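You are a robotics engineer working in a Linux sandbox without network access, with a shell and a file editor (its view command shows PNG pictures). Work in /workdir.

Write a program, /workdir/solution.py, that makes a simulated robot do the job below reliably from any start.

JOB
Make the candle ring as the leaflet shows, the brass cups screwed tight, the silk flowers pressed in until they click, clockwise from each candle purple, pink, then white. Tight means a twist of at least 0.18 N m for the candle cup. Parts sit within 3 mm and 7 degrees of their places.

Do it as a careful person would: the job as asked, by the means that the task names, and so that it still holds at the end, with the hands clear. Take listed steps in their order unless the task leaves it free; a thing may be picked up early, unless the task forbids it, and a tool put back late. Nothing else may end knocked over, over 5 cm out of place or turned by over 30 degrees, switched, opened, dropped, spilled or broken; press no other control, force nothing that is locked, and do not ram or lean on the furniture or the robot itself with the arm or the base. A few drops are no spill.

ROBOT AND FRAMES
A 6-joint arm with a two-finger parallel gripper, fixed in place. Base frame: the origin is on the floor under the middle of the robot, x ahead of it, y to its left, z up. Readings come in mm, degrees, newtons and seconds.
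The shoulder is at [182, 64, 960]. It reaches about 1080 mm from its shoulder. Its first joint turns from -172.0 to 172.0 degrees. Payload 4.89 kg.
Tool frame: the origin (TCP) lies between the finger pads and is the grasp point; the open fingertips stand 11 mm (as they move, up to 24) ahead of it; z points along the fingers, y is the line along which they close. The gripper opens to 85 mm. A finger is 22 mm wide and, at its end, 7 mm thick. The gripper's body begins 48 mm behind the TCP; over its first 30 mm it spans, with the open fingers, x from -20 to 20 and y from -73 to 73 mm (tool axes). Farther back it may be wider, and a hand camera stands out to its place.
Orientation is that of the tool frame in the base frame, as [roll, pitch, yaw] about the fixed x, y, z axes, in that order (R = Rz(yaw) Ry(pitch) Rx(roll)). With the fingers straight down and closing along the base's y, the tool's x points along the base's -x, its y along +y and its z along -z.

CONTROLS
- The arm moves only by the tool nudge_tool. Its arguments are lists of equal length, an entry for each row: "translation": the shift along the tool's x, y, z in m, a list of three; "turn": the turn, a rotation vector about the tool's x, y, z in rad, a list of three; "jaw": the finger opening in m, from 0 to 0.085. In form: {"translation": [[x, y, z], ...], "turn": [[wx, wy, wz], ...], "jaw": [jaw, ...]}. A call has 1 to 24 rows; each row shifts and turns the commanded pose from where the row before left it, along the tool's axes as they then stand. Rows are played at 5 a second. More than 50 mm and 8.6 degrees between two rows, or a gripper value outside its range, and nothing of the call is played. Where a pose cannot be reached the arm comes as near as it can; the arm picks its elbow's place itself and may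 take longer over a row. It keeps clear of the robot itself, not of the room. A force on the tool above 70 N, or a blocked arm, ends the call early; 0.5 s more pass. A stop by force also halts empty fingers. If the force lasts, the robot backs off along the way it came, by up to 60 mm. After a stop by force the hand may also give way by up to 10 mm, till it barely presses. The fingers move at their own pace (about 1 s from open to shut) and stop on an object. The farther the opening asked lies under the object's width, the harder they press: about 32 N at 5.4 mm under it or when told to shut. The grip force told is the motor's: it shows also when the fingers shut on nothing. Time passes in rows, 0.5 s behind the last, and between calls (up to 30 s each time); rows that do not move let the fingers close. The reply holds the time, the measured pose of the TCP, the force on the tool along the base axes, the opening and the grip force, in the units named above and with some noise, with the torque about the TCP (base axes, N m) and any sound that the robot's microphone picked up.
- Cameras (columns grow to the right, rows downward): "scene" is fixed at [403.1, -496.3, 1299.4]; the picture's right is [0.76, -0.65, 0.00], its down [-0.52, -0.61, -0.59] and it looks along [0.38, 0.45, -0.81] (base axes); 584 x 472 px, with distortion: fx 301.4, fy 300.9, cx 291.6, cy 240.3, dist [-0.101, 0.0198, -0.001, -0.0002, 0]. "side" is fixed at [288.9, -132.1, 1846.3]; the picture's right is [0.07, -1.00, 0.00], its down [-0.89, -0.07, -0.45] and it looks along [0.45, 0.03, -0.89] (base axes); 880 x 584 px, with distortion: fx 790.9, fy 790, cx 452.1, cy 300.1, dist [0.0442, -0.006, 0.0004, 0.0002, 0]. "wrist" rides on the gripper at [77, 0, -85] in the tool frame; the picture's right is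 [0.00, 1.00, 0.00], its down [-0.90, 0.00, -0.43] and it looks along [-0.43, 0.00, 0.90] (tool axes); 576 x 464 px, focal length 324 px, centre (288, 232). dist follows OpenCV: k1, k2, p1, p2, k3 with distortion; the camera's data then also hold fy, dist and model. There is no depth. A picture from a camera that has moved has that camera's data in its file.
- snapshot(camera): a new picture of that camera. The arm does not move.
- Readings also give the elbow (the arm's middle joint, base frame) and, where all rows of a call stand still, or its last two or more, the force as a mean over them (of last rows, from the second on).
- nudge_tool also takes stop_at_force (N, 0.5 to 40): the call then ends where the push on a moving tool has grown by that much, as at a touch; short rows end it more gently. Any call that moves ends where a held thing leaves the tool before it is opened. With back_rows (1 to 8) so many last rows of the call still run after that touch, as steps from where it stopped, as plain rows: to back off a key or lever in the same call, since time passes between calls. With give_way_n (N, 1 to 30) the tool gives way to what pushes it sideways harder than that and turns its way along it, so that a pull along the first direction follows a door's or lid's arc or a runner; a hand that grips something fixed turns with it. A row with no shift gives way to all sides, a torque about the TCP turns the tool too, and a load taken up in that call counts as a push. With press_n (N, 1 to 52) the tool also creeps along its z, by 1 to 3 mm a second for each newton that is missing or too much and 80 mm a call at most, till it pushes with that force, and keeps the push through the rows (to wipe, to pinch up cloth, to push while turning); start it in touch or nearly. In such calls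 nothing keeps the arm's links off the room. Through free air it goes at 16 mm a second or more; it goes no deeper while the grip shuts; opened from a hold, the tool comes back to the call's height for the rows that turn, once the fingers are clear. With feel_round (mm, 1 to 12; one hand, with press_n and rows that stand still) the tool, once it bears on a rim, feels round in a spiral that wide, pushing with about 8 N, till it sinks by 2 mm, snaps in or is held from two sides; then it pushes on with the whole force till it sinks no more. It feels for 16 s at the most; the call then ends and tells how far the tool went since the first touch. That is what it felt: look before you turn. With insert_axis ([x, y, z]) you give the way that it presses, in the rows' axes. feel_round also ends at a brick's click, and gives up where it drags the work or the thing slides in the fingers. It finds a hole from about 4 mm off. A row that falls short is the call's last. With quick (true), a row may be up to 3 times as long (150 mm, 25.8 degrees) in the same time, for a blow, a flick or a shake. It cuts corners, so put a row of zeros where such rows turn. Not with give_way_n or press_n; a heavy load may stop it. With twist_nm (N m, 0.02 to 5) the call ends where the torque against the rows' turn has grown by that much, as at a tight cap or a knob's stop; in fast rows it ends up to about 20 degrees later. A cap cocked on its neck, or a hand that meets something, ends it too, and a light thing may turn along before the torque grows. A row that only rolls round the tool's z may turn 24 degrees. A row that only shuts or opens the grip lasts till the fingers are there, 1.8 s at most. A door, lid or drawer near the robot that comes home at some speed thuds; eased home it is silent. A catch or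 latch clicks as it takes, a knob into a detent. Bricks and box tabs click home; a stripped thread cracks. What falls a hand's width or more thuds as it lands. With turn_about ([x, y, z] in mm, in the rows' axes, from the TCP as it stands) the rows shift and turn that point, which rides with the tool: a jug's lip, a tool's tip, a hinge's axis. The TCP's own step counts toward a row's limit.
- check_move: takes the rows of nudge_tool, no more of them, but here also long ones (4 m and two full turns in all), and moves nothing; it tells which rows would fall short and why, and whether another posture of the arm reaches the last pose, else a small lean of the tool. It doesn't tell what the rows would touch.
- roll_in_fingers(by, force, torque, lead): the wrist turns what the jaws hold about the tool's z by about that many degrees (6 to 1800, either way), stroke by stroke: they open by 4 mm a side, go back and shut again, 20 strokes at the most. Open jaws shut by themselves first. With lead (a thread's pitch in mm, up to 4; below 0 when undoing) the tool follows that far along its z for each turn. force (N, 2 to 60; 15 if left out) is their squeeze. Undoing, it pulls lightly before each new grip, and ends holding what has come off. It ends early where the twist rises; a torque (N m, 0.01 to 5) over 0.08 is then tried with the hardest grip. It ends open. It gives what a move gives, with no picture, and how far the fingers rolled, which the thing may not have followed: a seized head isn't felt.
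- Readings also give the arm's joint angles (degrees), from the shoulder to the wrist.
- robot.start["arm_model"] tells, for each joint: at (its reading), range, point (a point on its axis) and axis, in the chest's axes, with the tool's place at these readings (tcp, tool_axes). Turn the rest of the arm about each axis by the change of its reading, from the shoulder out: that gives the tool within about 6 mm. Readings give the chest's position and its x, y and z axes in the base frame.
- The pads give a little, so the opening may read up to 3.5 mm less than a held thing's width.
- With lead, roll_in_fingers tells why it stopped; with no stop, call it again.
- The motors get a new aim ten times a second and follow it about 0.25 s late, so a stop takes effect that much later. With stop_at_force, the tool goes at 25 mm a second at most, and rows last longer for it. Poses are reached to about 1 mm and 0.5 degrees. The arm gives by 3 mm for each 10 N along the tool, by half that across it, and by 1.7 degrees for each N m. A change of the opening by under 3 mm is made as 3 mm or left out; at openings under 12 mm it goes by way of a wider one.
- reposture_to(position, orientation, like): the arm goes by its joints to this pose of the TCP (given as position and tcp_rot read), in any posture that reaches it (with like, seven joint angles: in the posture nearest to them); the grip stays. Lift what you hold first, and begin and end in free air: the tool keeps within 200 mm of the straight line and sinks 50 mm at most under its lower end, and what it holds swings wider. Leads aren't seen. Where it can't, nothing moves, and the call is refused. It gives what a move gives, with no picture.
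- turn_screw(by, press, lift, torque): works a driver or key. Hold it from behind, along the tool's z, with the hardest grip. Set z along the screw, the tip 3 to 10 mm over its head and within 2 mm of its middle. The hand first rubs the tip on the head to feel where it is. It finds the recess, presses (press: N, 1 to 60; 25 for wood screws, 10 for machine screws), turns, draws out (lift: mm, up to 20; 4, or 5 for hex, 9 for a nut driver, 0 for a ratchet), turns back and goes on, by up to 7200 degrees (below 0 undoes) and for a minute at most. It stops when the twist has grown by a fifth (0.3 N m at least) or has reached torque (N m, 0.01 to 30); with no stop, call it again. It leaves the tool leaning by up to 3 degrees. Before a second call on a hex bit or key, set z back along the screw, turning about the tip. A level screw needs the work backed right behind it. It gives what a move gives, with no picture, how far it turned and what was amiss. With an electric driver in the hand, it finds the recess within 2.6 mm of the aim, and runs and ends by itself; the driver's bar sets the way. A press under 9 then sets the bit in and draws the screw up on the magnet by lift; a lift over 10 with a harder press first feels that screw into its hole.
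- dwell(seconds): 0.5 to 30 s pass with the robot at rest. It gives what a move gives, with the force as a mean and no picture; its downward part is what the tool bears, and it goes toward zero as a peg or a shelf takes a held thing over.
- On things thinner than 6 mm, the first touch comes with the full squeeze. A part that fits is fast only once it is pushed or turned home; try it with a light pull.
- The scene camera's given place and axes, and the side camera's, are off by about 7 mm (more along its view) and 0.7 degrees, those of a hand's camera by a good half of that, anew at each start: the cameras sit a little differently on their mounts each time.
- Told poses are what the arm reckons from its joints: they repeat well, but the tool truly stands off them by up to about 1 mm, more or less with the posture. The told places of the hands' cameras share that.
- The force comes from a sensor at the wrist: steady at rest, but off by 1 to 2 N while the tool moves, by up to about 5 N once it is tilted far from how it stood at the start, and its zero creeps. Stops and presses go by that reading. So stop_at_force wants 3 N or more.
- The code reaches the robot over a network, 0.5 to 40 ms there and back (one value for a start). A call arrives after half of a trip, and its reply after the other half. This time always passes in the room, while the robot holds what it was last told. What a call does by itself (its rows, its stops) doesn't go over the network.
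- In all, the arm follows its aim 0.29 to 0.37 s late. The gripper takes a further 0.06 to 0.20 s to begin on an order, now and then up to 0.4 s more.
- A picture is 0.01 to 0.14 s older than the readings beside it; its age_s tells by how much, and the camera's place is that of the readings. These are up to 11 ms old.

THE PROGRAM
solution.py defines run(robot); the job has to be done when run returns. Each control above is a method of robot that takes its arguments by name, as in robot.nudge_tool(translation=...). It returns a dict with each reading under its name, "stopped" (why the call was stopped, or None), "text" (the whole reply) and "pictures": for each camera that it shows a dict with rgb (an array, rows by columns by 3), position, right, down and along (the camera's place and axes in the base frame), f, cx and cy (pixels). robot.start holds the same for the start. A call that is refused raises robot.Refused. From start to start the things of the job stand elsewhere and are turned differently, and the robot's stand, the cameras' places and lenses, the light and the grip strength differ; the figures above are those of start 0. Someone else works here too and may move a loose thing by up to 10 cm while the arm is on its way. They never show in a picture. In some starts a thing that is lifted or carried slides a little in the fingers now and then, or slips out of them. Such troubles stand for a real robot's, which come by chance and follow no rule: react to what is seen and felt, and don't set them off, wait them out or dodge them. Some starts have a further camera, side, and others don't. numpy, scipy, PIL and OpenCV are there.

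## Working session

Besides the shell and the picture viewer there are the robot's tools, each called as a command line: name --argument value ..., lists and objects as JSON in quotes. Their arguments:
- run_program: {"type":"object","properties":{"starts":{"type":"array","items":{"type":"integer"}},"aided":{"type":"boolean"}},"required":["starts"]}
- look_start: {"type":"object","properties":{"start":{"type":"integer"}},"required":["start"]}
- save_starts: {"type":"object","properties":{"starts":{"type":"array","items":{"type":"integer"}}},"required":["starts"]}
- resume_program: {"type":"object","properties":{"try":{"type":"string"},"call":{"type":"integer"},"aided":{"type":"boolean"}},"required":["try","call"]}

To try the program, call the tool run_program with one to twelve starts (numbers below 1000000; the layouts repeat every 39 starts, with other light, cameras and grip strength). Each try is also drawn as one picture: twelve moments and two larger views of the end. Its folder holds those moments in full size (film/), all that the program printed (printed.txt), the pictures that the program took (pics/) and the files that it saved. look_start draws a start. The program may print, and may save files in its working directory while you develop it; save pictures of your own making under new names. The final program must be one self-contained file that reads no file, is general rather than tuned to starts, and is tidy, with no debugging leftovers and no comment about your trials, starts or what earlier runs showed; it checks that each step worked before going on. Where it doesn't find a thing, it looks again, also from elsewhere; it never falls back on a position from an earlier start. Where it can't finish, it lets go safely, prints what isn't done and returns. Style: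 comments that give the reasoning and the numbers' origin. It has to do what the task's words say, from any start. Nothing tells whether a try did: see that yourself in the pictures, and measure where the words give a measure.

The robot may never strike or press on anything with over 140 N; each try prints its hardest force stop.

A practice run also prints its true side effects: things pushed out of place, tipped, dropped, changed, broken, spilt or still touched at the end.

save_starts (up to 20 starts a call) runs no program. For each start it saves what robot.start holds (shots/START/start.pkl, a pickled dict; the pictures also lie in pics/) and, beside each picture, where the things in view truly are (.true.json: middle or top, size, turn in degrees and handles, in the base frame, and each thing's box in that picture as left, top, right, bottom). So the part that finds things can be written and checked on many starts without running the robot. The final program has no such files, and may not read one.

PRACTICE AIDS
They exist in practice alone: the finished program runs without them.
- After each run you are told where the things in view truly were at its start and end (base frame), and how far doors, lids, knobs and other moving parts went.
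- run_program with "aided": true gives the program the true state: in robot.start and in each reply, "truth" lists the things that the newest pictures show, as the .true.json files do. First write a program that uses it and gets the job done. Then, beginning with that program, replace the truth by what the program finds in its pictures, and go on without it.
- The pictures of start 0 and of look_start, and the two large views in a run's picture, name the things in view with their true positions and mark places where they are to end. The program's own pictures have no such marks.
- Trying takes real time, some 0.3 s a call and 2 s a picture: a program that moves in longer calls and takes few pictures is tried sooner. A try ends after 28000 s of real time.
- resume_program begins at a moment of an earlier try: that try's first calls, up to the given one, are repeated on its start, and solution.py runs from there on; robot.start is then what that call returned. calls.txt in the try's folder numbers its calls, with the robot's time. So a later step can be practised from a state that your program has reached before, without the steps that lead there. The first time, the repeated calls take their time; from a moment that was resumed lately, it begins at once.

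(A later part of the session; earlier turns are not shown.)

```bash
cd /workdir; cat src/d_see.py
```

```text
# ---------------------------------------------------------------- pictures

def ramp(value, zero, one):
    return np.clip((value - zero) / (one - zero), 0, 1)


def blur(image, sigma):
    return cv2.GaussianBlur(image, (0, 0), sigma)


def disc(radius):
    return cv2.getStructuringElement(cv2.MORPH_ELLIPSE, (2 * radius + 1, 2 * radius + 1))


def fill_hull(canvas, points, value):
    """Fill the convex hull of picture points, to an eighth of a pixel."""
    fixed = np.clip(points * 8, -3e4, 3e4).round().astype(np.int32)
    cv2.fillConvexPoly(canvas, cv2.convexHull(fixed), value, cv2.LINE_8, 3)


class Camera:
    """The wrist camera's lens, its mount in the tool frame, and its white balance."""

    def __init__(self, picture, p, axes):
        self.focal = np.array([picture["f"], picture.get("fy") or picture["f"]])
        self.centre = np.array([picture["cx"], picture["cy"]], float)
        self.place = axes.T @ (np.array(picture["position"]) - p)
        told = np.column_stack([picture["right"], picture["down"], picture["along"]])
        self.frame = Rotation.from_matrix(axes.T @ told).as_matrix()
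        self.grey = np.ones(3)

    @property
    def sight(self):
        """The line, in the tool frame, through the middle of what the fingers leave free."""
        return self.frame @ unit([0, -0.13, 1])


class View:
    """A wrist picture with the tool's pose, and how likely each pixel shows each material."""

    def __init__(self, camera, rgb, p, axes, opening):
        self.camera, self.rgb, self.p, self.axes, self.opening = camera, rgb, p, axes, opening
        self.shape = rgb.shape[:2]

    @property
    def eye(self):
        return self.p + self.axes @ self.camera.place

    def project(self, points):
        local = (points - self.eye) @ (self.axes @ self.camera.frame)
        return self.camera.centre + self.camera.focal * local[..., :2] / np.maximum(local[..., 2:], 5)

    def ray(self, pixels):
        flat = (np.asarray(pixels, float) - self.camera.centre) / self.camera.focal
        local = np.concatenate([flat, np.ones_like(flat[..., :1])], -1)
        return unit(local @ (self.axes @ self.camera.frame).T)

    def on_level(self, pixels, z):
        ray = self.ray(pixels)
        return self.eye + ray * (z - self.eye[2]) / np.minimum(ray[..., 2:], -0.05)

    def sample(self, image, points):
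        """An image's values at a grid of points in space; zero outside the picture."""
        pixels = self.project(points).astype(np.float32)
        return cv2.remap(image, pixels[..., 0], pixels[..., 1], cv2.INTER_LINEAR)

    def shows(self, spot, radius):
        return self.sample(self.clear, level_grid(spot, radius, radius)).min() > 0.9

    def shows_part(self, part):
        """Whether a part's main colour lies all along where its axis should be."""
        material, piece = PIECES[part.kind][-1]
        points = part.at(np.linspace(piece[0][0] + 8, part.length - 5, 12))[None]
        return self.sample(self.maps[material], points).mean() > 0.6

    @cached_property
    def clear(self):
        """One where the gripper does not hide the scene."""
        half, tip = self.opening / 2, tip_reach(self.opening)
        finger = [(11.8, half - 0.5, half + 8, tip + 1), (12, half - 0.5, half + 14, tip - 20),
                  (14, half - 0.5, half + 20, tip - 38)]
        links = [(15, half - 0.5, half + 20, tip - 32), (20, half - 1, half + 27, tip - 50),
                 (20, half - 6, 66, -58)]
        clear = np.ones(self.shape, np.float32)
        for side in (1, -1):
            for body in (finger, links):
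                corners = [(sx * x, side * y, z) for x, *ys, z in body for y in ys for sx in (1, -1)]
                fill_hull(clear, self.project(self.p + np.array(corners) @ self.axes.T), 0.0)
        return clear

    @cached_property
    def maps(self):
        """Likelihoods from two log colour ratios, which exposure and shade hardly change.

        With the bench as grey, (red, yellow) measure about: moss (-0.23, 0.69), a collar's
        leaves (-0.17, 0.47), its hub and the stems (-0.22, 0.3), brass (0.25, 1.0), wood
        (0.19, 0.39), wax (0.04, 0.12), pink (0.35, 0.17), purple (0.55, -0.12), white
        petals (0, 0.05 to 0.14); texture tells these from wax.
        """
        r, g, b = np.moveaxis(np.log(blur(self.rgb / self.camera.grey, 0.8) + 6), -1, 0)
        red, yellow = r - g, (r + g) / 2 - b
        hue = np.degrees(np.arctan2(yellow, red))
        strength = np.hypot(red, yellow)
        # Petals show both ridges and creases, which a shadow or an edge does not.
        light = (r + g) / 2
        ridges, creases = (blur(cv2.morphologyEx(light, kind, disc(4)), 2.5)
                           for kind in (cv2.MORPH_TOPHAT, cv2.MORPH_BLACKHAT))
        rough = np.minimum(ridges, creases)
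        olive = ramp(blur(yellow - red, 1.2), 0.022, 0.045) * ramp(red, 0.11, 0.07) * ramp(red, -0.13, -0.05)
        green, bluish = ramp(red, -0.05, -0.13), ramp(hue, 114, 119)
        moss = (1 - bluish) * ramp(yellow, 0.55, 0.63)
        maps = {
            "green": green,
            "stem": green * (1 - moss),
            "hub": green * bluish,
            "leaf": green * (1 - bluish - moss),
            "brass": ramp(yellow, 0.48, 0.64) * ramp(red, 0.0, 0.08) * ramp(hue + 25 * yellow, 66, 74),
            "wood": ramp(strength, 0.24, 0.34) * ramp(strength, 0.66, 0.54)
                    * ramp(np.abs(hue - 64), 14, 8),
            "wax": ramp(yellow, 0.05, 0.09) * ramp(yellow, 0.3, 0.2)
                   * ramp(np.abs(hue - 72), 30, 18),
            "pink": ramp(red, 0.11, 0.19) * ramp(np.abs(hue - 26), 26, 18),
            "purple": ramp(red, 0.12, 0.24) * ramp(hue, 8, 0),
            "white": cv2.morphologyEx(ramp(rough, 0.008, 0.018) * olive, cv2.MORPH_OPEN, disc(2)),
        }
        return {name: (image * self.clear).astype(np.float32) for name, image in maps.items()}


def level_grid(centre, half, step):
    """A level square grid of points about a centre; rows run along x, columns along y."""
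    half = np.broadcast_to(half, 2)
    x, y = (np.arange(-h, h + step / 2, step) for h in half)
    return centre + np.stack(np.broadcast_arrays(x[:, None], y[None, :], 0.0), -1)


def hollowness(view, grid, radius):
    """How much darker than its surround a round spot is, at each point of a level grid."""
    cells = radius / norm(grid[0, 1] - grid[0, 0])
    light = view.sample(view.rgb[..., 1].astype(np.float32), grid)
    around = blur(light, cells)
    in_sight = blur(view.sample(view.clear, grid), cells) > 0.97
    return (around - blur(light, cells / 2)) / (around + 3) * in_sight


def dark_dot(view, guess, within, radius=3.3):
    """The middle of a dark round hole in a level face near a guess, or None."""
    grid = level_grid(guess, within + 3 * radius, 0.25)
    depth = hollowness(view, grid, radius)
    peak = np.unravel_index(np.argmax(np.where(norm(grid - guess) < within, depth, -np.inf)),
                            depth.shape)
    round_it = depth[peak[0] - 2:peak[0] + 3, peak[1] - 2:peak[1] + 3]
    if depth[peak] < 0.1 or round_it.max() > depth[peak] or round_it.min() <= 0:
        return None
    return grid[peak]


def triangulate(eyes, rays):
    """The point nearest to some lines of sight."""
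    across = np.eye(3) - rays[:, :, None] * rays[:, None, :]
    return np.linalg.solve(across.sum(0), np.einsum("nij,nj->i", across, eyes))


# -------------------------------------------------------------------- ring

def spot_ring(view):
    """The ring's middle on the bench, roughly, from its outline's size; None if not seen whole."""
    green = cv2.morphologyEx((view.maps["green"] > 0.5).astype(np.uint8), cv2.MORPH_OPEN, disc(4))
    outlines, family = cv2.findContours(green, cv2.RETR_CCOMP, cv2.CHAIN_APPROX_NONE)
    holes = [k for k in range(len(outlines)) if family[0, k, 3] >= 0]
    if not holes:
        return None
    hole = max(holes, key=lambda k: cv2.contourArea(outlines[k]))
    # Lay both edges on a level 1 m under the camera; the known size then gives the true one.
    inner, outer = (view.on_level(outlines[k][:, 0], view.eye[2] - 1000)
                    for k in (hole, family[0, hole, 3]))
    middle = inner.mean(0)
    inner, outer = (np.median(norm(edge - middle)) for edge in (inner, outer))
    if not 0.28 < inner / outer < 0.5 or outer < 170:
        return None
    return view.eye + (middle - view.eye) * (RING_RADIUS + RING_HALF_WIDTH) / outer - 12 * UP


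class Ring:
    """The ring's pose, and what has been fitted to its twelve places, counted clockwise."""

    DOT = SOCKET_TOP - 0.5    # the height at which a socket's hole looks darkest

    def __init__(self, centre):
        self.centre, self.yaw = np.array(centre, float), 0.0
        self.fitted = {place: [] for place in range(12)}

    def place(self, number, height=0.0):
        return self.centre + RING_RADIUS * heading(self.yaw - 30.0 * number) + height * UP

    def open_sockets(self):
        return [k for k in range(12) if k % 4 and not self.fitted[k]]

    def seated(self, kind, number):
        return Part(kind, self.place(number, SEAT[kind]))

    def parts(self):
        return [self.seated(kind, k) for k, kinds in self.fitted.items() for kind in kinds]

    def shows(self, kind, spot):
        """Whether a fitted part of a kind is what shows at a spot."""
        own = [k for k, kinds in self.fitted.items() if kind in kinds]
        reach = 45.0 if kind == "candle" else 24.0
        return any(norm((spot - self.place(k))[:2]) < reach for k in own)

    def landmarks(self):
        """The cup or flower at each place that has one."""
        return {k: self.seated(kind, k) for k, kinds in self.fitted.items() for kind in kinds
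                if kind == "cup" or kind in FLOWERS}

    def find(self, view):
        """Coarse pose from one picture: the band gives the middle, what stands on it the turn."""
        landmarks = self.landmarks()
        colours = {"green", "brass"} | {part.colour for part in landmarks.values()}
        grid = level_grid(self.centre + 12 * UP, 330, 2.0)
        seen = view.sample(view.clear, grid)
        covered = view.sample(np.max([view.maps[name] for name in colours], 0), grid) - 0.5 * seen
        out = norm(level_grid(np.zeros(3), 180, 2.0)) - RING_RADIUS
        band = np.where(np.abs(out) < RING_HALF_WIDTH, 1.0, -1.0 * (out < RING_HALF_WIDTH + 14))
        match = cv2.filter2D(covered, -1, band.astype(np.float32), borderType=cv2.BORDER_CONSTANT)
        peak = np.unravel_index(match.argmax(), match.shape)
        if match[peak] < 0.12 * np.abs(band).sum():
            raise Trouble("the ring is not in sight")
        self.centre[:2] = grid[peak][:2]

        # Then try all turns, and shifts of up to 16 mm, for the right look of all twelve places.
        def evidence(place):
            if place in landmarks:
                part = landmarks[place]
                grid = level_grid(np.r_[self.centre[:2], part.middle[2]], 140, 1.0)
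                shown = blur(view.sample(view.maps[part.colour], grid), 9.0)
                return shown * (2 if part.kind == "cup" else 1)
            if place % 4:
                dots = hollowness(view, level_grid(self.centre + self.DOT * UP, 140, 1.0), 3.3)
                return blur(cv2.dilate(np.clip(dots, 0, 0.25), disc(1)), 1.0) * 4
            grid = level_grid(self.centre + (STUD_TOP - 5) * UP, 140, 1.0)
            return 2 * blur(view.sample(view.maps["brass"], grid), 3.0)

        yaws = self.yaw + np.arange(-60, 60, 0.5)
        votes = np.zeros((len(yaws), 33, 33))
        for place in range(12):
            image = evidence(place)
            corners = (RING_RADIUS * heading(yaws - 30 * place)[:, :2] + 124).round().astype(int)
            votes += [image[i:i + 33, j:j + 33] for i, j in corners]
        best = np.unravel_index(votes.argmax(), votes.shape)
        if votes[best] < 1.5:
            raise Trouble("the ring's studs are not in sight")
        self.yaw = yaws[best[0]]
        self.centre[:2] += np.array(best[1:]) - 16.0

    def follow(self, view, *screens):
        """Find the ring anew, in case it has been moved."""
        before = self.centre.copy(), self.yaw
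        try:
            self.find(view)
            if not self.track(view, *screens):
                raise Trouble("the ring's places are not in sight")
        except Trouble:
            self.centre, self.yaw = before
            raise

    def dots(self, view, within):
        found = {k: dark_dot(view, self.place(k, self.DOT), within) for k in self.open_sockets()}
        return {k: dot for k, dot in found.items() if dot is not None}

    def in_view(self, view, number, height, screens):
        """Whether a picture shows a place, past the fingers, its neighbours and other screens."""
        point = self.place(number, height)
        others = [part for part in self.parts() if part.kind != "collar"
                  and norm((part.foot - point)[:2]) > 1]
        beam = np.linspace(point, view.eye, 40)[:, None]
        return view.shows(point, 8) and not any(
            np.any(norm(beam - balls[:, :3]) < balls[:, 3])
            for balls in (part.balls() for part in others + list(screens)))

    def shift_onto(self, marks, eye):
        """Move the pose onto measured places, each (spot, its error); those that then agree.

        A picture tells nothing along its lines of sight, so there the old pose counts:
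        between two looks the ring creeps by a millimetre or two.
        """
        before = np.r_[self.centre[:2], self.yaw]

        def misses(pose):
            self.centre[:2], self.yaw = pose[:2], pose[2]
            off = [np.cross(np.r_[(self.place(k) - spot)[:2], 0], unit(spot - eye)) / error
                   for k, (spot, error) in marks.items()]
            return np.r_[np.ravel(off), (pose - before) / [2.0, 2.0, 1.0]]

        off = misses(least_squares(misses, before, loss="soft_l1").x)
        return [k for k, miss in zip(marks, off[:-3].reshape(-1, 3)) if norm(miss) < 3]

    def track(self, view, *screens):
        """Trim the pose by the holes, cups and flowers in a picture; false if they are not there."""
        expected = [k for k in self.open_sockets() if self.in_view(view, k, self.DOT, screens)]
        marks = {k: (dot, 0.4) for k, dot in self.dots(view, 5.0).items() if k in expected}
        for k, part in self.landmarks().items() if len(marks) < 4 else ():
            if self.in_view(view, k, part.middle[2] - self.centre[2], screens):
                expected.append(k)
                model = Silhouette(part.kind, [view], self.centre[2] + SOCKET_TOP)
                found = model.climb(lambda x: part.moved([*x, 0]), (0, 0), (2, 2), 3)[1]
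                if model.match(found)[0] > 0.3 and norm(found.foot - part.foot) < 8:
                    marks[k] = (found.middle, 0.6 if part.kind == "cup" else 1.5)
        before = self.centre.copy(), self.yaw
        if len(self.shift_onto(marks, view.eye)) >= 0.45 * len(expected):
            return True
        self.centre, self.yaw = before
        return False


def calibrate(camera, ring, views):
    """Fit the camera's mount and the ring's pose to the socket holes seen from all sides."""
    sightings = []
    for view in views:
        ring.find(view)
        sightings += [(view, k, view.project(dot)) for k, dot in ring.dots(view, 5.5).items()]
    if len(sightings) < 5 * len(views):
        raise Trouble("too few of the ring's sockets were seen")
    place, frame = camera.place, camera.frame

    def misses(x):
        camera.place = place + x[:3]
        camera.frame = frame @ Rotation.from_rotvec(x[3:6], degrees=True).as_matrix()
        ring.centre[:2], ring.yaw = x[6:8], x[8]
        off = [view.project(ring.place(k, ring.DOT)) - pixel for view, k, pixel in sightings]
        # Holes are read to 0.3 px; the mount is told to some 4 mm and 0.4 degrees.
        return np.r_[np.ravel(off) / 0.3, x[:3] / 4, x[3:6] / 0.4]

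    fit = least_squares(misses, np.r_[np.zeros(6), ring.centre[:2], ring.yaw], loss="soft_l1")
    if np.median(np.abs(misses(fit.x))) > 3:
        raise Trouble("the camera's pictures of the ring do not agree")
```

```bash
cd /workdir; cat src/e_find.py
```

```text
# ------------------------------------------------------------ finding parts

class Model:
    """Scores poses of one kind of part against some pictures."""

    def score(self, part):
        raise NotImplementedError

    def climb(self, pose, start, steps, halvings=4, cost=lambda x: 0.0):
        """Pattern search over the numbers that `pose` turns into a part; (score, part)."""
        x, steps = np.array(start, float), np.diag(np.array(steps, float))
        best = self.score(pose(x)) - cost(x)
        for _ in range(halvings):
            for _ in range(12):
                before = best
                for step in steps:
                    for trial in (x + step, x - step):
                        score = self.score(pose(trial)) - cost(trial)
                        if score > best:
                            x, best = trial, score
                            break
                if best == before:
                    break
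            steps = steps / 2
        return best, pose(x)

    def loosen(self, part, halvings=4):
        """The best pose near a given one, whatever holds it up; (score, part)."""
        return self.climb(lambda x: part.moved(x[:3], x[3:]), np.zeros(5), (3, 3, 3, 8, 8), halvings)


class Silhouette(Model):
    """Scores poses of one kind of part by how its drawn outline matches some pictures.

    A pixel inside the outline counts for the pose if it shows the piece's material and
    against it if not. The same material in a band just outside counts against it too,
    so that nothing fits into a larger thing of its colour.
    """

    BAND = 3.0
    STEM_WEIGHT = 3.0    # a stem is small but tells which way its flower points

    def __init__(self, kind, views, hidden_below=-np.inf):
        self.kind, self.views, self.hidden_below = kind, views, hidden_below
        materials = list(dict.fromkeys(material for material, _ in PIECES[kind]))
        weights = [self.STEM_WEIGHT, 1.0] if kind in FLOWERS else [1.0]
        # Things that may stand in front of the part count neither way.
        screens = {"wax", *FLOWERS, *["wood"] * (kind == "cup")} - set(materials)
        if kind in ("white", "candle"):
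            screens -= {"white", "wax"}    # the two are too alike to screen each other
        # Layer 0 is empty; each material then has one layer for its band and one for its inside.
        self.layers, self.open = [], []
        for view in views:
            unscreened = view.clear - sum(view.maps[name] for name in screens)
            self.open.append(np.max([unscreened] + [view.maps[name] for name in materials], 0))
            layers = [0 * view.clear]
            for material, weight in zip(materials, weights):
                shown = view.maps[material]
                layers += [-weight * shown, weight * (2 * shown - self.open[-1])]
            self.layers.append(layers)
        self.worth = np.r_[0, np.ravel([(0, weight) for weight in weights])]
        circle = heading(np.arange(0, 360, 22.5))
        self.shapes = []    # layer, points in the part's frame
        for grow in (self.BAND, 0.0):
            for material, piece in PIECES[kind]:
                height, radius = np.array(piece, float).T
                height[[0, -1]] += -grow, grow
                points = (radius + grow)[:, None, None] * 1.01 * circle + height[:, None, None] * UP
                self.shapes.append((2 * materials.index(material) + 1 + (grow == 0),
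                                    points.reshape(-1, 3)))
        self.points = np.vstack([points for _, points in self.shapes])
        self.cuts = np.cumsum([len(points) for _, points in self.shapes])[:-1]

    def draw(self, part, view):
        """The layers' numbers in a window of the picture, and that window."""
        points = part.spots(self.points)
        points[:, 2] = np.maximum(points[:, 2], self.hidden_below)
        pixels = view.project(points)
        low = np.clip(np.floor(pixels.min(0)), 0, view.shape[::-1]).astype(int)
        high = np.clip(np.ceil(pixels.max(0)) + 1, 0, view.shape[::-1]).astype(int)
        canvas = np.zeros(np.maximum(high - low, 0)[::-1], np.uint8)
        if canvas.size:
            shapes = list(zip([layer for layer, _ in self.shapes], np.split(pixels - low, self.cuts)))
            count = len(shapes) // 2
            nearest_last = 1 if (view.eye - part.middle) @ part.axis > 0 else -1
            for layer, hull in shapes[:count] + shapes[count:][::nearest_last]:
                fill_hull(canvas, hull, layer)
        return canvas, np.s_[low[1]:high[1], low[0]:high[0]]

    def score(self, part):
        total = 0.0
        for view, layers in zip(self.views, self.layers):
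            canvas, window = self.draw(part, view)
            for layer in range(1, len(layers) if canvas.size else 0):
                total += layers[layer][window][canvas == layer].sum()
        return total

    def match(self, part):
        """The score as a share of the best possible, for each picture."""
        shares = []
        for view, layers, unscreened in zip(self.views, self.layers, self.open):
            canvas, window = self.draw(part, view)
            got = sum(layers[layer][window][canvas == layer].sum() for layer in range(len(layers)))
            worth = self.worth[canvas]
            shares.append(got / max((worth * unscreened[window]).sum(), 0.4 * worth.sum(), 30))
        return np.array(shares)


class Rosette(Model):
    """Scores poses of a collar, on any ground and either way up.

    Its leaves are irregular, so no outline is drawn. They lie in a shallow dish round
    the hub, and all pictures have to agree on which points of that dish are leaf.
    """

    CIRCLE = heading(np.arange(0, 360, 4))

    def __init__(self, views):
        self.views = views
        self.images = [np.dstack([view.maps["leaf"], view.maps["hub"], view.clear,
                                  np.log(view.rgb[..., 1] + np.float32(6))]) for view in views]
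        radii = np.arange(14, 36, 1.5)[:, None, None]
        self.dish = radii * self.CIRCLE + np.interp(radii, (14, 20, 26), (4.5, 5.7, 6.7)) * UP
        # Two circles inside the hole in the hub's face, and three on the face itself.
        self.face = np.array([1.0, 2.2, 5.0, 7.5, 10.0])[:, None, None] * self.CIRCLE

    def facing(self, part):
        return unit([view.eye - part.middle for view in self.views]) @ part.axis

    def match(self, part):
        """For each picture, how well the leaves and the hub match, from 0 to about 1."""
        samples = [view.sample(image, part.spots(np.vstack([self.face + part.length * top * UP, self.dish])))
                   for view, image, top in zip(self.views, self.images, self.facing(part) > 0)]
        leaf, hub, clear, light = np.moveaxis(samples, -1, 0)
        hole = ramp(light[:, 2].mean(1) - light[:, :2].mean((1, 2)), 0, 0.8)
        leaf, clear = leaf[:, 5:], clear[:, 5:]
        agreed = (leaf * clear).sum(0) / np.maximum(clear.sum(0), 0.01)
        # Leaves cover some 60 % of the dish.
        leaves = ((leaf - 1.2 * np.abs(leaf - agreed)) * clear).mean((1, 2))
        leaves /= 0.6 * np.maximum(clear.mean((1, 2)), 0.5)
        hub = hub[:, 2:5].mean((1, 2)) * (0.6 + 0.4 * hole)
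        return (np.minimum(leaves, 1) + hub) / 2

    def score(self, part):
        # Seen edge-on, any green streak would match.
        return np.mean(self.match(part) * ramp(np.abs(self.facing(part)), 0.1, 0.55))

    def rise(self, part):
        """How far the leaves rise from hub to tips, over bare ground: 2 mm, or -2 upside down."""
        heights = np.arange(0, 12, 0.25)

        def level(radii):
            band = radii[:, None, None] * self.CIRCLE
            return heights[np.argmin([np.std([view.sample(view.maps["green"], part.spots(band + height * UP))
                                              for view in self.views], 0).mean() for height in heights])]

        return level(np.arange(24, 36, 0.5)) - level(np.arange(12, 17, 0.5))


class Bench:
    """What stands on the bench: the loose parts, their wooden holders and the leaflet."""

    def __init__(self, ring):
        self.ring = ring
        self.parts, self.holders, self.leaflet = [], [], None
        self.duds = []    # spots where a closer look did not bear out a find
        # Points known to lie over the bench.
        self.extent = (ring.centre + 155 * heading(np.arange(0, 360, 30)))[:, :2]

    @property
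    def level(self):
        return self.ring.centre[2]

    def floor(self, spot):
        """The height of what a part at a spot rests on, and whether that is a holder."""
        for centre, yaw, half, top in self.holders:
            if np.all(np.abs((spot - centre) @ turn(UP, yaw))[:2] < half - 6):
                return top, True
        on_moss = abs(norm((spot - self.ring.centre)[:2]) - RING_RADIUS) < RING_HALF_WIDTH - 10
        return self.level + MOSS_TOP * on_moss, False

    def bears(self, collar):
        """Whether a collar lies flat on the bare bench; only there does it show which way up it is."""
        return abs(collar.axis[2]) > 0.999 and collar.lowest() < self.level + 1

    def obstacles(self, without=None):
        """The shapes to keep clear of, one loose part left out."""
        shapes, ring = Obstacles(self.level), self.ring
        shapes.posts += [(*ring.centre[:2], RING_HALF_WIDTH + 2, self.level + MOSS_TOP + 6, RING_RADIUS)]
        shapes.posts += [(*ring.place(k)[:2], 8, self.level + STUD_TOP, 0) for k in range(12)]
        for part in self.parts + ring.parts():
            if part is not without:
                shapes.posts += part.posts()
        shapes.blocks += self.holders
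        if self.leaflet is not None:
            shapes.solids.append(self.leaflet)
        # What lies beyond the work is not mapped: keep low things and walls at bay there.
        for way in (heading(0), heading(90), heading(-90)):
            end = (self.extent @ way[:2]).max()
            shapes.solids.append(np.array([np.r_[-way, -end - 130], np.r_[UP, self.level + 200]]))
            shapes.solids.append(np.array([np.r_[-way, -end - (220 if way[0] > 0.5 else 330)]]))
        return shapes

    def stations(self, obstacles, near, count=4):
        """Roomy spots on the bench, well inside the area where things were seen to stand."""
        grid = level_grid(self.ring.centre, (300, 620), 15).reshape(-1, 3)
        outline = cv2.convexHull(self.extent.astype(np.float32))
        inside = np.array([cv2.pointPolygonTest(outline, (x, y), True) for x, y, _ in grid])
        free = np.minimum(obstacles.gaps(grid, 0), inside + 25)
        out = norm(grid[:, :2])
        merit = (np.minimum(free, 85) - 0.25 * np.maximum(np.abs(out - 690) - 110, 0)
                 - 0.02 * norm(grid - near))
        merit[free < 40] = -np.inf
        spots = []
        while len(spots) < count and np.isfinite(merit.max()):
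            spots.append(grid[merit.argmax()])
            merit[norm(grid - spots[-1]) < 70] = -np.inf
        return spots

    def fit(self, kind, spot, views, halvings=4):
        """The resting pose near a spot that best matches the pictures; (matches, part)."""
        if kind == "collar":
            return self.fit_collar(spot, views, halvings)
        floor, in_holder = self.floor(spot)
        model = Silhouette(kind, views, floor)
        blank = Part(kind, spot)
        sunk = SUNK.get(kind, 0.0) * in_holder

        def standing(x):
            return Part(kind, [x[0], x[1], floor - sunk])

        def leaning(x):
            return blank.resting([x[0], x[1], floor], tilted(x[3] if len(x) > 3 else tilt, x[2]))

        fits = [model.climb(standing, spot[:2], (4, 4), halvings)]
        for tilt in REST_TILTS[kind]:
            starts = [np.r_[spot[:2], yaw] for yaw in range(0, 360 if tilt < 180 else 1, 20)]
            starts.sort(key=lambda x: -model.score(leaning(x)))
            # A cup's two ends look alike until it is well centred, so try it both ways round.
            for start in [starts[0]] + [starts[0] + [0, 0, 180]] * (kind == "cup" and tilt < 180):
                if kind in FLOWERS:
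                    score, part = model.climb(leaning, np.r_[start, tilt], (4, 4, 12, 10), halvings)
                else:
                    score, part = model.climb(leaning, start, (4, 4, 12), halvings)
                if kind not in FLOWERS or part.tilt > 40:
                    # Seen from its head, a lying flower is much like a standing one.
                    fits.append((score - (0.07 if kind in FLOWERS else 0.02) * abs(score), part))
        score, part = max(fits, key=lambda fit: fit[0])
        if halvings > 2 and (part.tilt > 0 or model.match(part).min() < 0.35):
            # It may lean on something; close pictures from two sides can tell.
            free_score, free = model.loosen(part, halvings)
            if free_score > score + 0.15 * abs(score):
                part = free
        return model.match(part), part

    def fit_collar(self, spot, views, halvings):
        """Like `fit`. A collar that has been dropped may lean on things or lie upside down."""
        model, blank = Rosette(views), Part("collar", spot)
        score, part = model.climb(lambda x: Part("collar", [*x, self.floor(np.r_[x, 0])[0]]),
                                  spot[:2], (4, 4), halvings + 1)
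        fits = [model.loosen(part, halvings)]
        if fits[0][0] < 0.6:
            tilts = (30, 65) if halvings > 2 else (30,)
            axes = [UP] + [tilted(tilt, yaw) for tilt in tilts for yaw in range(0, 360, 60)]
            fits += [model.loosen(blank.resting([*spot[:2], self.level + height], axis), 2)
                     for axis in axes for height in (0, MOSS_TOP)]
        free_score, free = model.loosen(max(fits, key=lambda fit: fit[0])[1], halvings)
        if free_score > score + 0.06:
            part = free
        if part.axis[2] < 0 or halvings > 2 and self.bears(part) and model.rise(part) < 0:
            part = Part("collar", part.at(part.length), -part.axis)
        return model.match(part), part

    def recentre(self, part, views):
        """A part shifted over its support to match the pictures; (matches, part)."""
        model = (Rosette(views) if part.kind == "collar" else
                 Silhouette(part.kind, views, self.floor(part.middle)[0]))
        part = model.climb(lambda x: part.moved([*x, 0]), (0, 0), (2, 2))[1]
        return model.match(part), part

    def in_sight(self, views, grid):
        """For each picture, where on a grid the fingers and the leaflet leave the view free."""
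        sights = [view.sample(view.clear, grid) for view in views]
        if self.leaflet is not None:
            front, sides = self.leaflet[0], self.leaflet[1:]
            behind = grid @ front[:3] - front[3]
            for view, sight in zip(views, sights):
                ahead = view.eye @ front[:3] - front[3]
                cross = view.eye + (grid - view.eye) * (ahead / (ahead - np.minimum(behind, 0)))[..., None]
                sight *= (behind > 0) | ((cross @ sides[:, :3].T - sides[:, 3]).max(-1) > -8)
        return sights

    def spots(self, kind, views, centre, half):
        """Where patches of a kind's colour and size show in all pictures, the clearest first."""
        step = 2.5
        material = PIECES[kind][-1][0]
        found = []
        for heights, radius in PATCHES[kind]:
            shown = []
            for height in heights:
                grid = level_grid(np.r_[centre[:2], self.level + height], half, step)
                sights = self.in_sight(views, grid)
                maps = [view.sample(view.maps[material], grid) for view in views]
                shown.append(sum(a * b for a, b in zip(maps, sights)) / (sum(sights) + 0.2))
            shown = np.min(shown, 0).astype(np.float32)
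            patch = blur(shown, 0.6 * radius / step) - blur(shown, 1.5 * radius / step)
            peaks = (patch == cv2.dilate(patch, disc(int(24 / step)))) & (patch > 0.1)
            found += zip(patch[peaks], grid[peaks])
        spots = []
        for _, spot in sorted(found, key=lambda pair: -pair[0]):
            if all(norm((spot - other)[:2]) > 20 for other in spots):
                spots.append(spot)
        return spots

    def best_views(self, views, spot, count=3):
        """The nearest pictures that show the surroundings of a spot."""
        grid = level_grid(spot, 25, 12.5)
        clear = [view for view, sight in zip(views, self.in_sight(views, grid)) if sight.mean() > 0.9]
        return sorted(clear, key=lambda view: norm(view.eye - spot))[:count]

    def find_holders(self, views):
        step = 2.5
        self.holders = []
        for top, areas in ((BOARD_TOP, (2.5e4, 7e4)), (STAND_TOP, (6e3, 2e4))):
            grid = level_grid(self.ring.centre + [60, 0, top], (340, 700), step)
            wood, bare = 0.0, 0.0
            for view, sight in zip(views, self.in_sight(views, grid)):
                covered = sum(view.maps[name] for name in ("wax",) + FLOWERS)
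                wood = wood + view.sample(view.maps["wood"], grid) * sight
                bare = bare + view.sample(np.clip(1 - covered - view.maps["wood"], 0, 1), grid) * sight
            mask = cv2.morphologyEx((wood > 2 * bare + 0.3).astype(np.uint8), cv2.MORPH_OPEN, disc(2))
            mask = cv2.morphologyEx(mask, cv2.MORPH_CLOSE, disc(3))
            for outline in cv2.findContours(mask, cv2.RETR_EXTERNAL, cv2.CHAIN_APPROX_NONE)[0]:
                points = grid[outline[:, 0, 1], outline[:, 0, 0], :2].astype(np.float32)
                centre, size, yaw = cv2.minAreaRect(points)
                if areas[0] < size[0] * size[1] < areas[1]:
                    self.holders.append((np.r_[centre, 0], yaw, np.array(size) / 2 + 1,
                                         self.level + top))

    def find_leaflet(self, views):
        """Triangulate print that several pictures show, and box in the sheet that it lies on."""
        sift = cv2.SIFT_create(contrastThreshold=0.02)
        marks = [sift.detectAndCompute(cv2.cvtColor(view.rgb, cv2.COLOR_RGB2GRAY),
                                       (view.clear > 0).astype(np.uint8)) for view in views]
        points = []
        for i, j in combinations(range(len(views)), 2):
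            eyes = np.array([views[i].eye, views[j].eye])
            if not 60 < norm(eyes[0] - eyes[1]) < 330 or not (marks[i][0] and marks[j][0]):
                continue
            for pair in cv2.BFMatcher(crossCheck=True).match(marks[i][1], marks[j][1]):
                rays = np.array([views[i].ray(marks[i][0][pair.queryIdx].pt),
                                 views[j].ray(marks[j][0][pair.trainIdx].pt)])
                if angle_between(*rays) > 8:
                    point = triangulate(eyes, rays)
                    if angle_between(point - eyes, rays).max() < 0.2:
                        points.append(point)
        points = np.reshape(points, (-1, 3))
        offset = points - self.ring.centre
        points = points[(offset[:, 0] > 100) & (offset[:, 2] > 15) & (norm(offset) < 700)]
        if len(points) < 25:
            return
        trios = points[np.random.default_rng(0).integers(len(points), size=(600, 3))]
        normals = unit(np.cross(trios[:, 1] - trios[:, 0], trios[:, 2] - trios[:, 0]))
        near = np.abs(np.einsum("nk,nmk->nm", normals, points - trios[:, :1])) < 3
        upright = (np.abs(normals[:, 2]) < 0.8) & (norm(normals) > 0.5)
        sheet = points[near[np.argmax(near.sum(1) * upright)]]
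        if len(sheet) < 25:
            return
        middle = sheet.mean(0)
        normal = np.linalg.svd(sheet - middle, full_matrices=False)[2][2]
        normal *= np.sign((views[0].eye - middle) @ normal)
        along = unit(np.cross(UP, normal))
        sheet = sheet[np.abs((sheet - middle) @ along) < 230]
        # The print stops some 20 mm short of the sheet's edges.
        self.leaflet = np.array([np.r_[normal, normal @ middle + 2]] + [
            np.r_[way, (sheet @ way).max() + 24] for way in (along, -along, UP)])

    def may_lie_at(self, kind, spot):
        """False for spots in or behind the leaflet, and at fitted parts of the same kind."""
        if self.leaflet is not None and np.max(self.leaflet[:, :3] @ spot - self.leaflet[:, 3]) < 8:
            return False
        return not self.ring.shows(kind, spot)

    def survey(self, views, missing):
        """Find the holders and as many loose parts as are still missing; true if all were found."""
        self.find_holders(views)
        found = []
        for kind, count in missing.items():
            # Beyond this the arm does not reach.
            spots = self.spots(kind, views, self.ring.centre + [30, 0, 0], (310, 660)) if count else []
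            for spot in [spot for spot in spots if self.may_lie_at(kind, spot)][:count + 4]:
                chosen = self.best_views(views, spot)
                if chosen:
                    matches, part = self.fit(kind, spot, chosen, halvings=2)
                    doubts = sum(norm(part.middle - dud) < 25 for dud in self.duds)
                    if matches.mean() > SURE[kind] and self.may_lie_at(kind, part.middle):
                        found.append((matches.mean() - 0.15 * doubts, part))
        self.parts, wanted = [], dict(missing)
        for _, part in sorted(found, key=lambda pair: -pair[0]):
            if wanted[part.kind] and all(norm(part.middle - other.middle) > 24 for other in self.parts):
                self.parts.append(part)
                wanted[part.kind] -= 1
        corners = [centre + turn(UP, yaw) @ [sx * half[0], sy * half[1], 0]
                   for centre, yaw, half, _ in self.holders for sx in (1, -1) for sy in (1, -1)]
        self.extent = np.vstack([self.extent] + [spot[:2] for spot in corners]
                                + [part.middle[:2] for part in self.parts])
        return not any(wanted.values()) and len(self.holders) >= 2 and self.leaflet is not None
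```

```bash
cd /workdir; cat src/f_job.py
```

```text
# --------------------------------------------------------------------- job

# The leaflet's steps in order: a kind of part, and how many places clockwise from a stud it goes.
STEPS = (("collar", 0), ("cup", 0), ("pink", 2), ("purple", 1), ("white", 3), ("candle", 0))


class Job:
    def __init__(self, robot):
        self.robot = robot
        self.arm = Arm(robot)
        self.planner = Planner(self.arm)
        self.camera = Camera(robot.start["pictures"]["wrist"], self.arm.p, self.arm.axes)
        self.ring = self.bench = None
        self.todo = [(kind, stud + offset) for kind, offset in STEPS for stud in (0, 4, 8)]
        self.surveys = 0
        self.held = None       # the part in the fingers, in the tool frame
        self.grasp = None
        self.plumb = UP        # the line, in the tool frame, along which its foot is well known

    # ------------------------------------------------------------- looking

    def look(self):
        arm = self.arm
        reply = self.robot.snapshot(camera="wrist")
        arm.listen(reply)
        return View(self.camera, reply["pictures"]["wrist"]["rgb"], arm.p, arm.axes, arm.width)

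    def look_at(self, target, distance, slope, obstacles, line=None, **wishes):
        line = self.camera.sight if line is None else line
        self.arm.travel(*self.planner.viewpoint(target, self.camera.place, line, distance,
                                                obstacles, slope, **wishes), obstacles)
        return self.look()

    def look_from(self, eye, axes, obstacles):
        """A picture from a camera position, or from as near to it as the arm reaches."""
        p = eye - axes @ self.camera.place
        options = p + np.arange(0, 300, 15)[:, None] * unit((self.arm.kinematics.base - p) * [1, 1, 0])
        ok = self.arm.kinematics.joints(options, np.tile(axes, (len(options), 1, 1)))[1]
        self.arm.travel(options[np.argmax(ok)], axes, obstacles)
        return self.look()

    def overview(self, obstacles):
        """Pictures along the whole bench and of the leaflet; every second round from elsewhere."""
        centre, other = self.ring.centre, self.surveys % 2
        self.surveys += 1
        row = np.array([-440, -220, 0, 220, 440]) * (1.15 if other else 1.0)
        row = row[::-1] if self.arm.p[1] > centre[1] else row
        x, z, lean = (-110, 430, -4) if other else (-230, 460, 8)
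        views = [self.look_from(centre + [x, y, z], tool_axes(0, lean), obstacles) for y in row]
        return views + [self.look_from(centre + [-130, y, 370], tool_axes(0, 32), obstacles)
                        for y in np.sign(row[-1]) * np.array([130, -130])]

    def missing(self):
        return {kind: sum(kind == wanted for wanted, _ in self.todo) for kind, _ in STEPS}

    def chart(self, views):
        """Map the bench from an overview, adding one from elsewhere if something is not found."""
        self.bench.find_leaflet(views)
        if not self.bench.survey(views, self.missing()):
            views = views + self.overview(self.bench.obstacles())
            self.bench.find_leaflet(views)
            self.bench.survey(views, self.missing())

    def survey(self):
        views = self.overview(self.bench.obstacles())
        self.ring.follow(views[2])
        self.chart(views)

    def find_ring(self):
        """Look about from high up; nothing is known yet, so the hand does not sink."""
        arm = self.arm
        below = Obstacles(arm.p[2] - 60)
        for yaw, out in ((0, 330), (0, 480), (30, 400), (-30, 400), (60, 400), (-60, 400)):
            eye = arm.kinematics.base + out * heading(yaw) + 340 * UP
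            view = self.look_from(eye, tool_axes(yaw, 15), below)
            centre = spot_ring(view)
            if centre is not None:
                return centre
        raise Trouble("the ring was not found")

    def set_up(self):
        """Find the ring, feel the bench's height in its middle, and calibrate the camera on it."""
        arm = self.arm
        self.ring = ring = Ring(self.find_ring())
        unknown = Obstacles(ring.centre[2] + 200)    # the candles stand 135 high
        views = self.overview(unknown)
        centres = [centre for centre in map(spot_ring, views[:5]) if centre is not None]
        ring.centre = np.median(centres + [ring.centre], 0)

        shut = tip_reach(0)
        arm.travel(ring.centre + 270 * UP, FINGERS_DOWN, unknown, 0.0)
        arm.line(ring.centre + (shut + 45) * UP)
        for by, step in ((-90, 4.0), (-10, 1.0)):
            if not arm.touch(by * UP, 4, step):
                raise Trouble("the bench was not felt")
            ring.centre[2] = arm.p[2] - shut
            arm.shift(4 * UP)
        arm.shift(110 * UP)

        hole = level_grid(ring.centre, 20, 2)
        grey = np.median(views[2].sample(views[2].rgb.astype(np.float32), hole), (0, 1))
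        self.camera.grey = grey / grey[1]
        views = [View(self.camera, view.rgb, view.p, view.axes, view.opening) for view in views]
        bench = Bench(ring)
        bench.find_leaflet(views)
        bench.survey(views, self.missing())
        obstacles = bench.obstacles()
        close = [self.look_at(ring.centre + SOCKET_TOP * UP, distance, slope, obstacles,
                              yaws=yaw + np.arange(-30, 31, 10))
                 for yaw, distance, slope in ((0, 290, 20), (90, 250, 12), (180, 290, 15), (-90, 250, 12))]
        calibrate(self.camera, ring, close)
        self.bench = Bench(ring)
        self.chart(views)

    def inspect(self, part):
        """Measure a loose part closely from several sides."""
        bench, views = self.bench, []
        obstacles = bench.obstacles()
        distance = 240 if part.kind == "candle" else 200
        # A leaning collar must not be seen edge-on in all pictures but one.
        for slope in (20, 20, 20) if part.kind == "collar" else (36, 36):
            unlike = [unit(part.middle - view.eye) for view in views]
            views.append(self.look_at(part.middle, distance, slope, obstacles, unlike=unlike))
        matches, found = bench.fit(part.kind, part.middle, views)
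        if np.sort(matches)[-2] < SURE[part.kind]:
            bench.duds.append(part.middle)
            raise Trouble("the %s is not where it was" % part.kind)
        bench.parts[bench.parts.index(part)] = found
        return found

    # ------------------------------------------------------------ handling

    def hold(self, held):
        self.held = held
        self.arm.load = None if held is None else held.balls()

    def carried(self):
        return self.held.carried_to(self.arm.p, self.arm.axes)

    def grip_fits(self):
        # The pads give, and a ragged head is not equally wide all round.
        return abs(self.arm.width - self.grasp.width) < (9 if self.grasp.width > 40 else 3)

    def check_grip(self):
        if not self.grip_fits():
            raise Trouble("the %s is not in the fingers as meant" % self.grasp.part.kind)

    def pick(self, part, grasp):
        arm, planner, bench = self.arm, self.planner, self.bench
        others = bench.obstacles(without=part)
        stance = planner.stance(grasp.part, part, grasp.opening, others)
        arm.travel(stance.p - planner.BACK * stance.axes[:, 2], stance.axes, bench.obstacles(),
                   grasp.opening)
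        # A last look: somebody may have moved the part meanwhile.
        matches, found = bench.recentre(part, [self.look()])
        if matches[0] < SURE[part.kind] or norm(found.foot - part.foot) > 5:
            raise Trouble("the %s is not where it was" % part.kind)
        found = part.moved((found.foot - part.foot) * (1 if part.kind == "collar" else 0.5))
        _, p, axes = planner.stance(grasp.part, found, grasp.opening, others, like=arm.axes)
        z = axes[:, 2]
        arm.settle(p - 30 * z, axes)
        if arm.touch(30 * z, 4, 5.0) and norm(arm.p - p) > 2.5:
            raise Trouble("the fingers met something on the way to the %s" % part.kind)
        arm.settle(p, axes)
        self.grasp, self.plumb = grasp, UP @ arm.axes
        arm.grip(0)
        if not self.grip_fits():
            self.let_go()
            raise Trouble("the fingers did not close on the %s" % part.kind)
        bench.parts.remove(part)
        held = found.seen_from(arm.p, arm.axes)
        self.hold(held.moved([0, -held.middle[1], 0]))    # the fingers centre what they take
        arm.shift(planner.LIFT * UP, 10)
        self.check_grip()

    def let_go(self):
        """Open the fingers and draw them back."""
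        arm = self.arm
        arm.grip(self.grasp.opening)
        self.hold(None)
        arm.shift(-self.planner.BACK * arm.axes[:, 2], 12)

    def hover(self, target, height, obstacles, like=None):
        """Bring the held part to a height over a pose; the tool's stance for that pose."""
        stance = self.planner.stance(self.held, target, self.grasp.opening, obstacles, like)
        if stance.room < -4:
            raise Trouble("no room to set the %s down" % target.kind)
        self.arm.travel(stance.p + height * UP, stance.axes, obstacles)
        self.check_grip()
        return stance

    def touch_down(self, rest):
        """Lower the held part onto the bench, allowing for its having slid in the fingers."""
        self.hover(rest, 30, self.bench.obstacles())
        felt = self.arm.touch(-48 * UP, 3, 2.0)
        self.check_grip()
        if not felt:
            raise Trouble("the bench was not felt under the %s" % rest.kind)

    def put_down(self, rest):
        self.touch_down(rest)
        part = self.carried().settled()
        self.arm.shift(0.8 * UP)
        self.let_go()
        self.bench.parts.append(part)
        return part

    def roomiest(self, axes):
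        """The resting pose for the held part, with one of the given axes, that has most room."""
        obstacles = self.bench.obstacles()
        rests = [self.held.resting(spot, axis) for axis in axes
                 for spot in self.bench.stations(obstacles, self.ring.centre)]
        if not rests:
            raise Trouble("no free spot on the bench")
        return max(rests, key=lambda rest: min(25, self.planner.stance(
            self.held, rest, self.grasp.opening, obstacles).room))

    def fetch(self, kind, number):
        """Take a part so that it can go to its place, regrasping it on the bench if need be."""
        bench, planner = self.bench, self.planner
        target = Part(kind, self.ring.place(number, SEAT[kind]))
        loose = [part for part in bench.parts if part.kind == kind]
        if not loose:
            raise Trouble("no %s was found" % kind)
        # The easiest first: each one taken makes room for the others.
        part = max(loose, key=lambda part: np.clip(
            planner.direct(part, target, bench.obstacles(part))[0], -20, 20) - norm(part.foot) / 100)
        for _ in range(6):
            part = self.inspect(part)
            others = bench.obstacles(without=part)
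            room, grasp = planner.direct(part, target, others)
            if room >= planner.LEAST and (kind != "collar" or bench.bears(part)):
                return self.pick(part, grasp)
            grasp, rest = planner.regrasp(part, target, bench.stations(others, part.middle), others)
            self.pick(part, grasp)
            part = self.put_down(rest)
        raise Trouble("the %s could not be turned for its place" % kind)

    def look_into_ring(self):
        """A picture of the whole ring, with the held part before the bare bench in its middle."""
        ring, reach = self.ring, self.held.foot - self.camera.place
        view = self.look_at(ring.centre, max(290, norm(reach) + 190), 0, self.bench.obstacles(), unit(reach))
        self.check_grip()
        if not ring.track(view, self.carried()):
            ring.follow(view, self.carried())
        return view

    def gauge(self):
        """Measure the part in the fingers; returns how far its foot was off.

        A picture gives no depth, so the foot is moved square to `plumb` as far as that
        works: its height was known when it stood on something.
        """
        held, view = self.held, self.look_into_ring()
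        doubt = np.eye(3) - 0.9 * np.outer(self.plumb, self.plumb)
        ways = np.array([doubt @ way / (way @ doubt @ way)
                         for way in square_to(unit(held.foot - self.camera.place))])
        model = Silhouette(held.kind, [view])

        def pose(x):
            part = held.moved(np.zeros(3), x[2:])
            part.foot = held.foot + x[:2] @ ways
            return part.carried_to(view.p, view.axes)

        # A swing of 2 degrees has to win 20 pixels; a cup or candle swings even less.
        stiff = 5.0 if held.kind in FLOWERS else 12.0
        part = model.climb(pose, np.zeros(4), (3, 3, 6, 6), 5, lambda x: stiff * x[2:] @ x[2:])[1]
        if model.match(part)[0] < SURE[held.kind]:
            raise Trouble("the %s is not in the fingers as meant" % held.kind)
        self.hold(part.seen_from(view.p, view.axes))
        return norm(self.held.foot - held.foot)

    def gauge_collar(self, view):
        """Measure a collar in the fingers by its hole, which shows against any ground."""
        held = self.held
        # Seen in a frame on the hub's top, the hole is a dot on a level face.
        hub = np.array([*square_to(held.axis), held.axis])
        on_hub = View(self.camera, view.rgb, -hub @ held.at(held.length - 0.5), hub, view.opening)
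        dot = dark_dot(on_hub, np.zeros(3), 6)
        if dot is None:
            raise Trouble("the collar is not in the fingers as meant")
        self.hold(held.moved(dot @ hub))

    def feel_length(self):
        """Touch the bench with the part's foot, to learn how far it has slid in the fingers."""
        self.touch_down(self.roomiest([UP]))
        self.plumb = UP @ self.arm.axes
        self.hold(self.held.moved((self.bench.level - self.carried().lowest()) * self.plumb))
        self.arm.shift(self.planner.LIFT * UP)

    # ------------------------------------------------------------- fitting

    def insert(self, number):
        """Lower the held part into or onto its place; true once it is in."""
        arm, ring, kind = self.arm, self.ring, self.held.kind
        obstacles = self.bench.obstacles()
        travel = MOUTH[kind] - SEAT[kind]
        self.hover(ring.seated(kind, number), travel + 32, obstacles)
        view = self.look()
        if kind == "collar":
            self.gauge_collar(view)
        if not ring.track(view, self.carried()):
            return False
        seat = ring.seated(kind, number)
        _, p, axes = self.planner.stance(self.held, seat, self.grasp.opening, obstacles, like=arm.axes)
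        arm.line(p + (travel + 10) * UP, axes, 10)
        arm.settle(p + (travel + 10) * UP, axes)
        arm.zero()
        arm.clicked = False
        # How far the foot has to sink: a cup sinks 4 mm onto its stud before the thread
        # begins, and a peg that is 6 mm deep stays up by itself.
        least, most = ((2.2, 6.5) if kind == "cup" else
                       (6.0 if kind in FLOWERS else travel - 4, travel + 3))

        def sunk():
            return ring.centre[2] + MOUTH[kind] - self.carried().foot[2]

        arm.touch(-(travel + 13) * UP, 3.5, 1.5)
        self.check_grip()
        if kind in FLOWERS and not arm.clicked:
            arm.feel_for_hole(3, 15)
        elif kind not in FLOWERS and sunk() < least:
            arm.feel_for_hole(4, 9)
        if kind in FLOWERS and arm.clicked:
            return True
        self.check_grip()
        # A peg that has gone far aside has slid down the outside of its socket.
        aside = kind in FLOWERS and norm((self.carried().foot - seat.foot)[:2]) > 4.5
        if least <= sunk() <= most and not aside:
            return True
        arm.shift((travel + 32) * UP, 10)
        return False

    def press_home(self, flower):
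        """Press on a flower that stands in its socket, ever harder, till it clicks.

        Shut fingertips on its top leave it free to right itself, which a grip does not.
        """
        arm, obstacles = self.arm, self.bench.obstacles()
        obstacles.posts += flower.moved(8 * UP).posts()
        under_tips = Part(flower.kind, [0, 0, tip_reach(0) + flower.length + 16], -UP)
        _, p, axes = self.planner.stance(under_tips, flower, 0.0, obstacles)
        arm.travel(p, axes, obstacles, 0.0)
        arm.settle(p, axes)
        for force in (15, 28, 40):
            # The arm gives by 0.3 mm a newton.
            depth = arm.p[2] - p[2] + 19 + 0.3 * force
            if arm.clicked or not arm.touch(-depth * UP, force, 1.0):
                break
        arm.shift(40 * UP, 10)
        if not arm.clicked:
            raise Trouble("the %s flower did not click" % flower.kind)

    def screw_tight(self):
        """Roll the cup down its thread (1 mm pitch, four turns); false if it had to come off again."""
        arm, cup, rolled = self.arm, self.held, 0.0
        height = arm.p[2]
        self.hold(None)    # on its thread it must not be taken for a load and carried off
        while rolled < 2700:
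            crept = arm.p[2] - height + min(rolled / 360, 4)
            if crept > 4:    # the open hand has worked its way up the cup
                arm.jaw = self.grasp.opening
                arm.touch(-crept * UP)
            # 0.25 N m leaves a margin over the 0.18 asked for.
            reply = arm.take(self.robot.roll_in_fingers(by=900, force=25, torque=0.25, lead=1.0))
            rolled += max(reply["fingers rolled"], 100)
            if "rose to the torque" in (reply["stopped"] or ""):
                if rolled > 540:
                    return True
                break    # it has bound long before the thread's end, so it sits cocked
        arm.take(self.robot.roll_in_fingers(by=-min(rolled + 360, 1800), force=40, lead=-1.0))
        arm.grip(0)
        self.hold(cup)
        arm.shift(self.planner.LIFT * UP, 5)
        return False

    def in_place(self, steps):
        """Those of some fitted parts that a picture shows at their places, from one side or another."""
        obstacles, seen, sides = self.bench.obstacles(), set(), []
        for attempt in range(4):
            doubtful = [self.ring.seated(*step) for step in steps if step not in seen]
            if not doubtful:
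                break
            if attempt:
                middle = np.mean([part.middle for part in doubtful], 0)
                view = self.look_at(middle, 330, 25, obstacles, unlike=sides)
                sides.append(unit(middle - view.eye))
            else:
                view = self.look()
            seen.update(step for step in steps if view.shows_part(self.ring.seated(*step)))
        return seen

    def fit_part(self, kind, number):
        """One step of the leaflet. A cup proves itself by its torque, a flower by its click,
        a collar by sinking down its stud, and a candle by standing in a picture."""
        arm = self.arm
        self.fetch(kind, number)
        for attempt in range(4):
            if kind == "collar":
                if attempt:
                    self.look_into_ring()
            elif self.gauge() > 4 or attempt % 2:
                # It has slid in the fingers, or has missed once.
                self.feel_length()
                self.gauge()
            if self.insert(number) and (kind != "cup" or self.screw_tight()):
                break
        else:
            raise Trouble("the %s did not go into its place" % kind)
        if kind in ("collar", "candle"):
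            arm.touch(-6 * UP, 8, 1.0)
        arm.unload()
        self.let_go()
        if kind in FLOWERS and not arm.clicked:
            self.press_home(self.ring.seated(kind, number))
        self.ring.fitted[number].append(kind)
        if kind == "candle" and not self.in_place([(kind, number)]):
            self.ring.fitted[number].remove(kind)
            raise Trouble("the candle did not stay in its cup")

    def recover(self):
        """Get the hand free and clear, setting down what it still holds."""
        arm = self.arm
        if self.held is None or arm.grip(0) < 4:
            self.hold(None)
            arm.shift(-30 * arm.axes[:, 2] + 15 * UP, 10)
            return
        self.grasp.width, self.grasp.opening = arm.width, arm.width + 14
        arm.shift(self.planner.LIFT * UP, 10)
        try:
            self.touch_down(self.roomiest(rest_axes(self.held.kind)))
        except Trouble:
            if self.grip_fits():
                arm.touch((self.bench.level - arm.p[2]) * UP, 3, 4.0)
        self.let_go()

    def persist(self, step, tries, prepare=None):
        """Do a step, getting clear and preparing anew each time that it has failed."""
        for attempt in range(tries):
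            try:
                if attempt:
                    self.recover()
                if attempt and prepare:
                    prepare()
                return step()
            except (Trouble, self.robot.Refused) as trouble:
                print("Looking again: %s." % trouble)
        self.recover()
        raise Trouble("a step failed %d times" % tries)

    def work(self):
        self.persist(self.set_up, 3)
        for _ in range(3):
            while self.todo:
                self.persist(lambda: self.fit_part(*self.todo[0]), 7, self.survey)
                self.todo.pop(0)
            # What is not screwed or clicked in could have been knocked out since.
            candles = [("candle", stud) for stud in (0, 4, 8)]
            self.todo = sorted(set(candles) - self.persist(lambda: self.in_place(candles), 2))
            if not self.todo:
                return
            for kind, number in self.todo:
                self.ring.fitted[number].remove(kind)


def run(robot):
    job = Job(robot)
    try:
        job.work()
    except (Trouble, robot.Refused) as trouble:
        print("Stopped: %s." % trouble)
    job.arm.shift(60 * UP)
    if job.todo:
        print("Not fitted: " + ", ".join("%s at place %d" % step for step in job.todo))
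    else:
        print("The candle ring is complete.")
```

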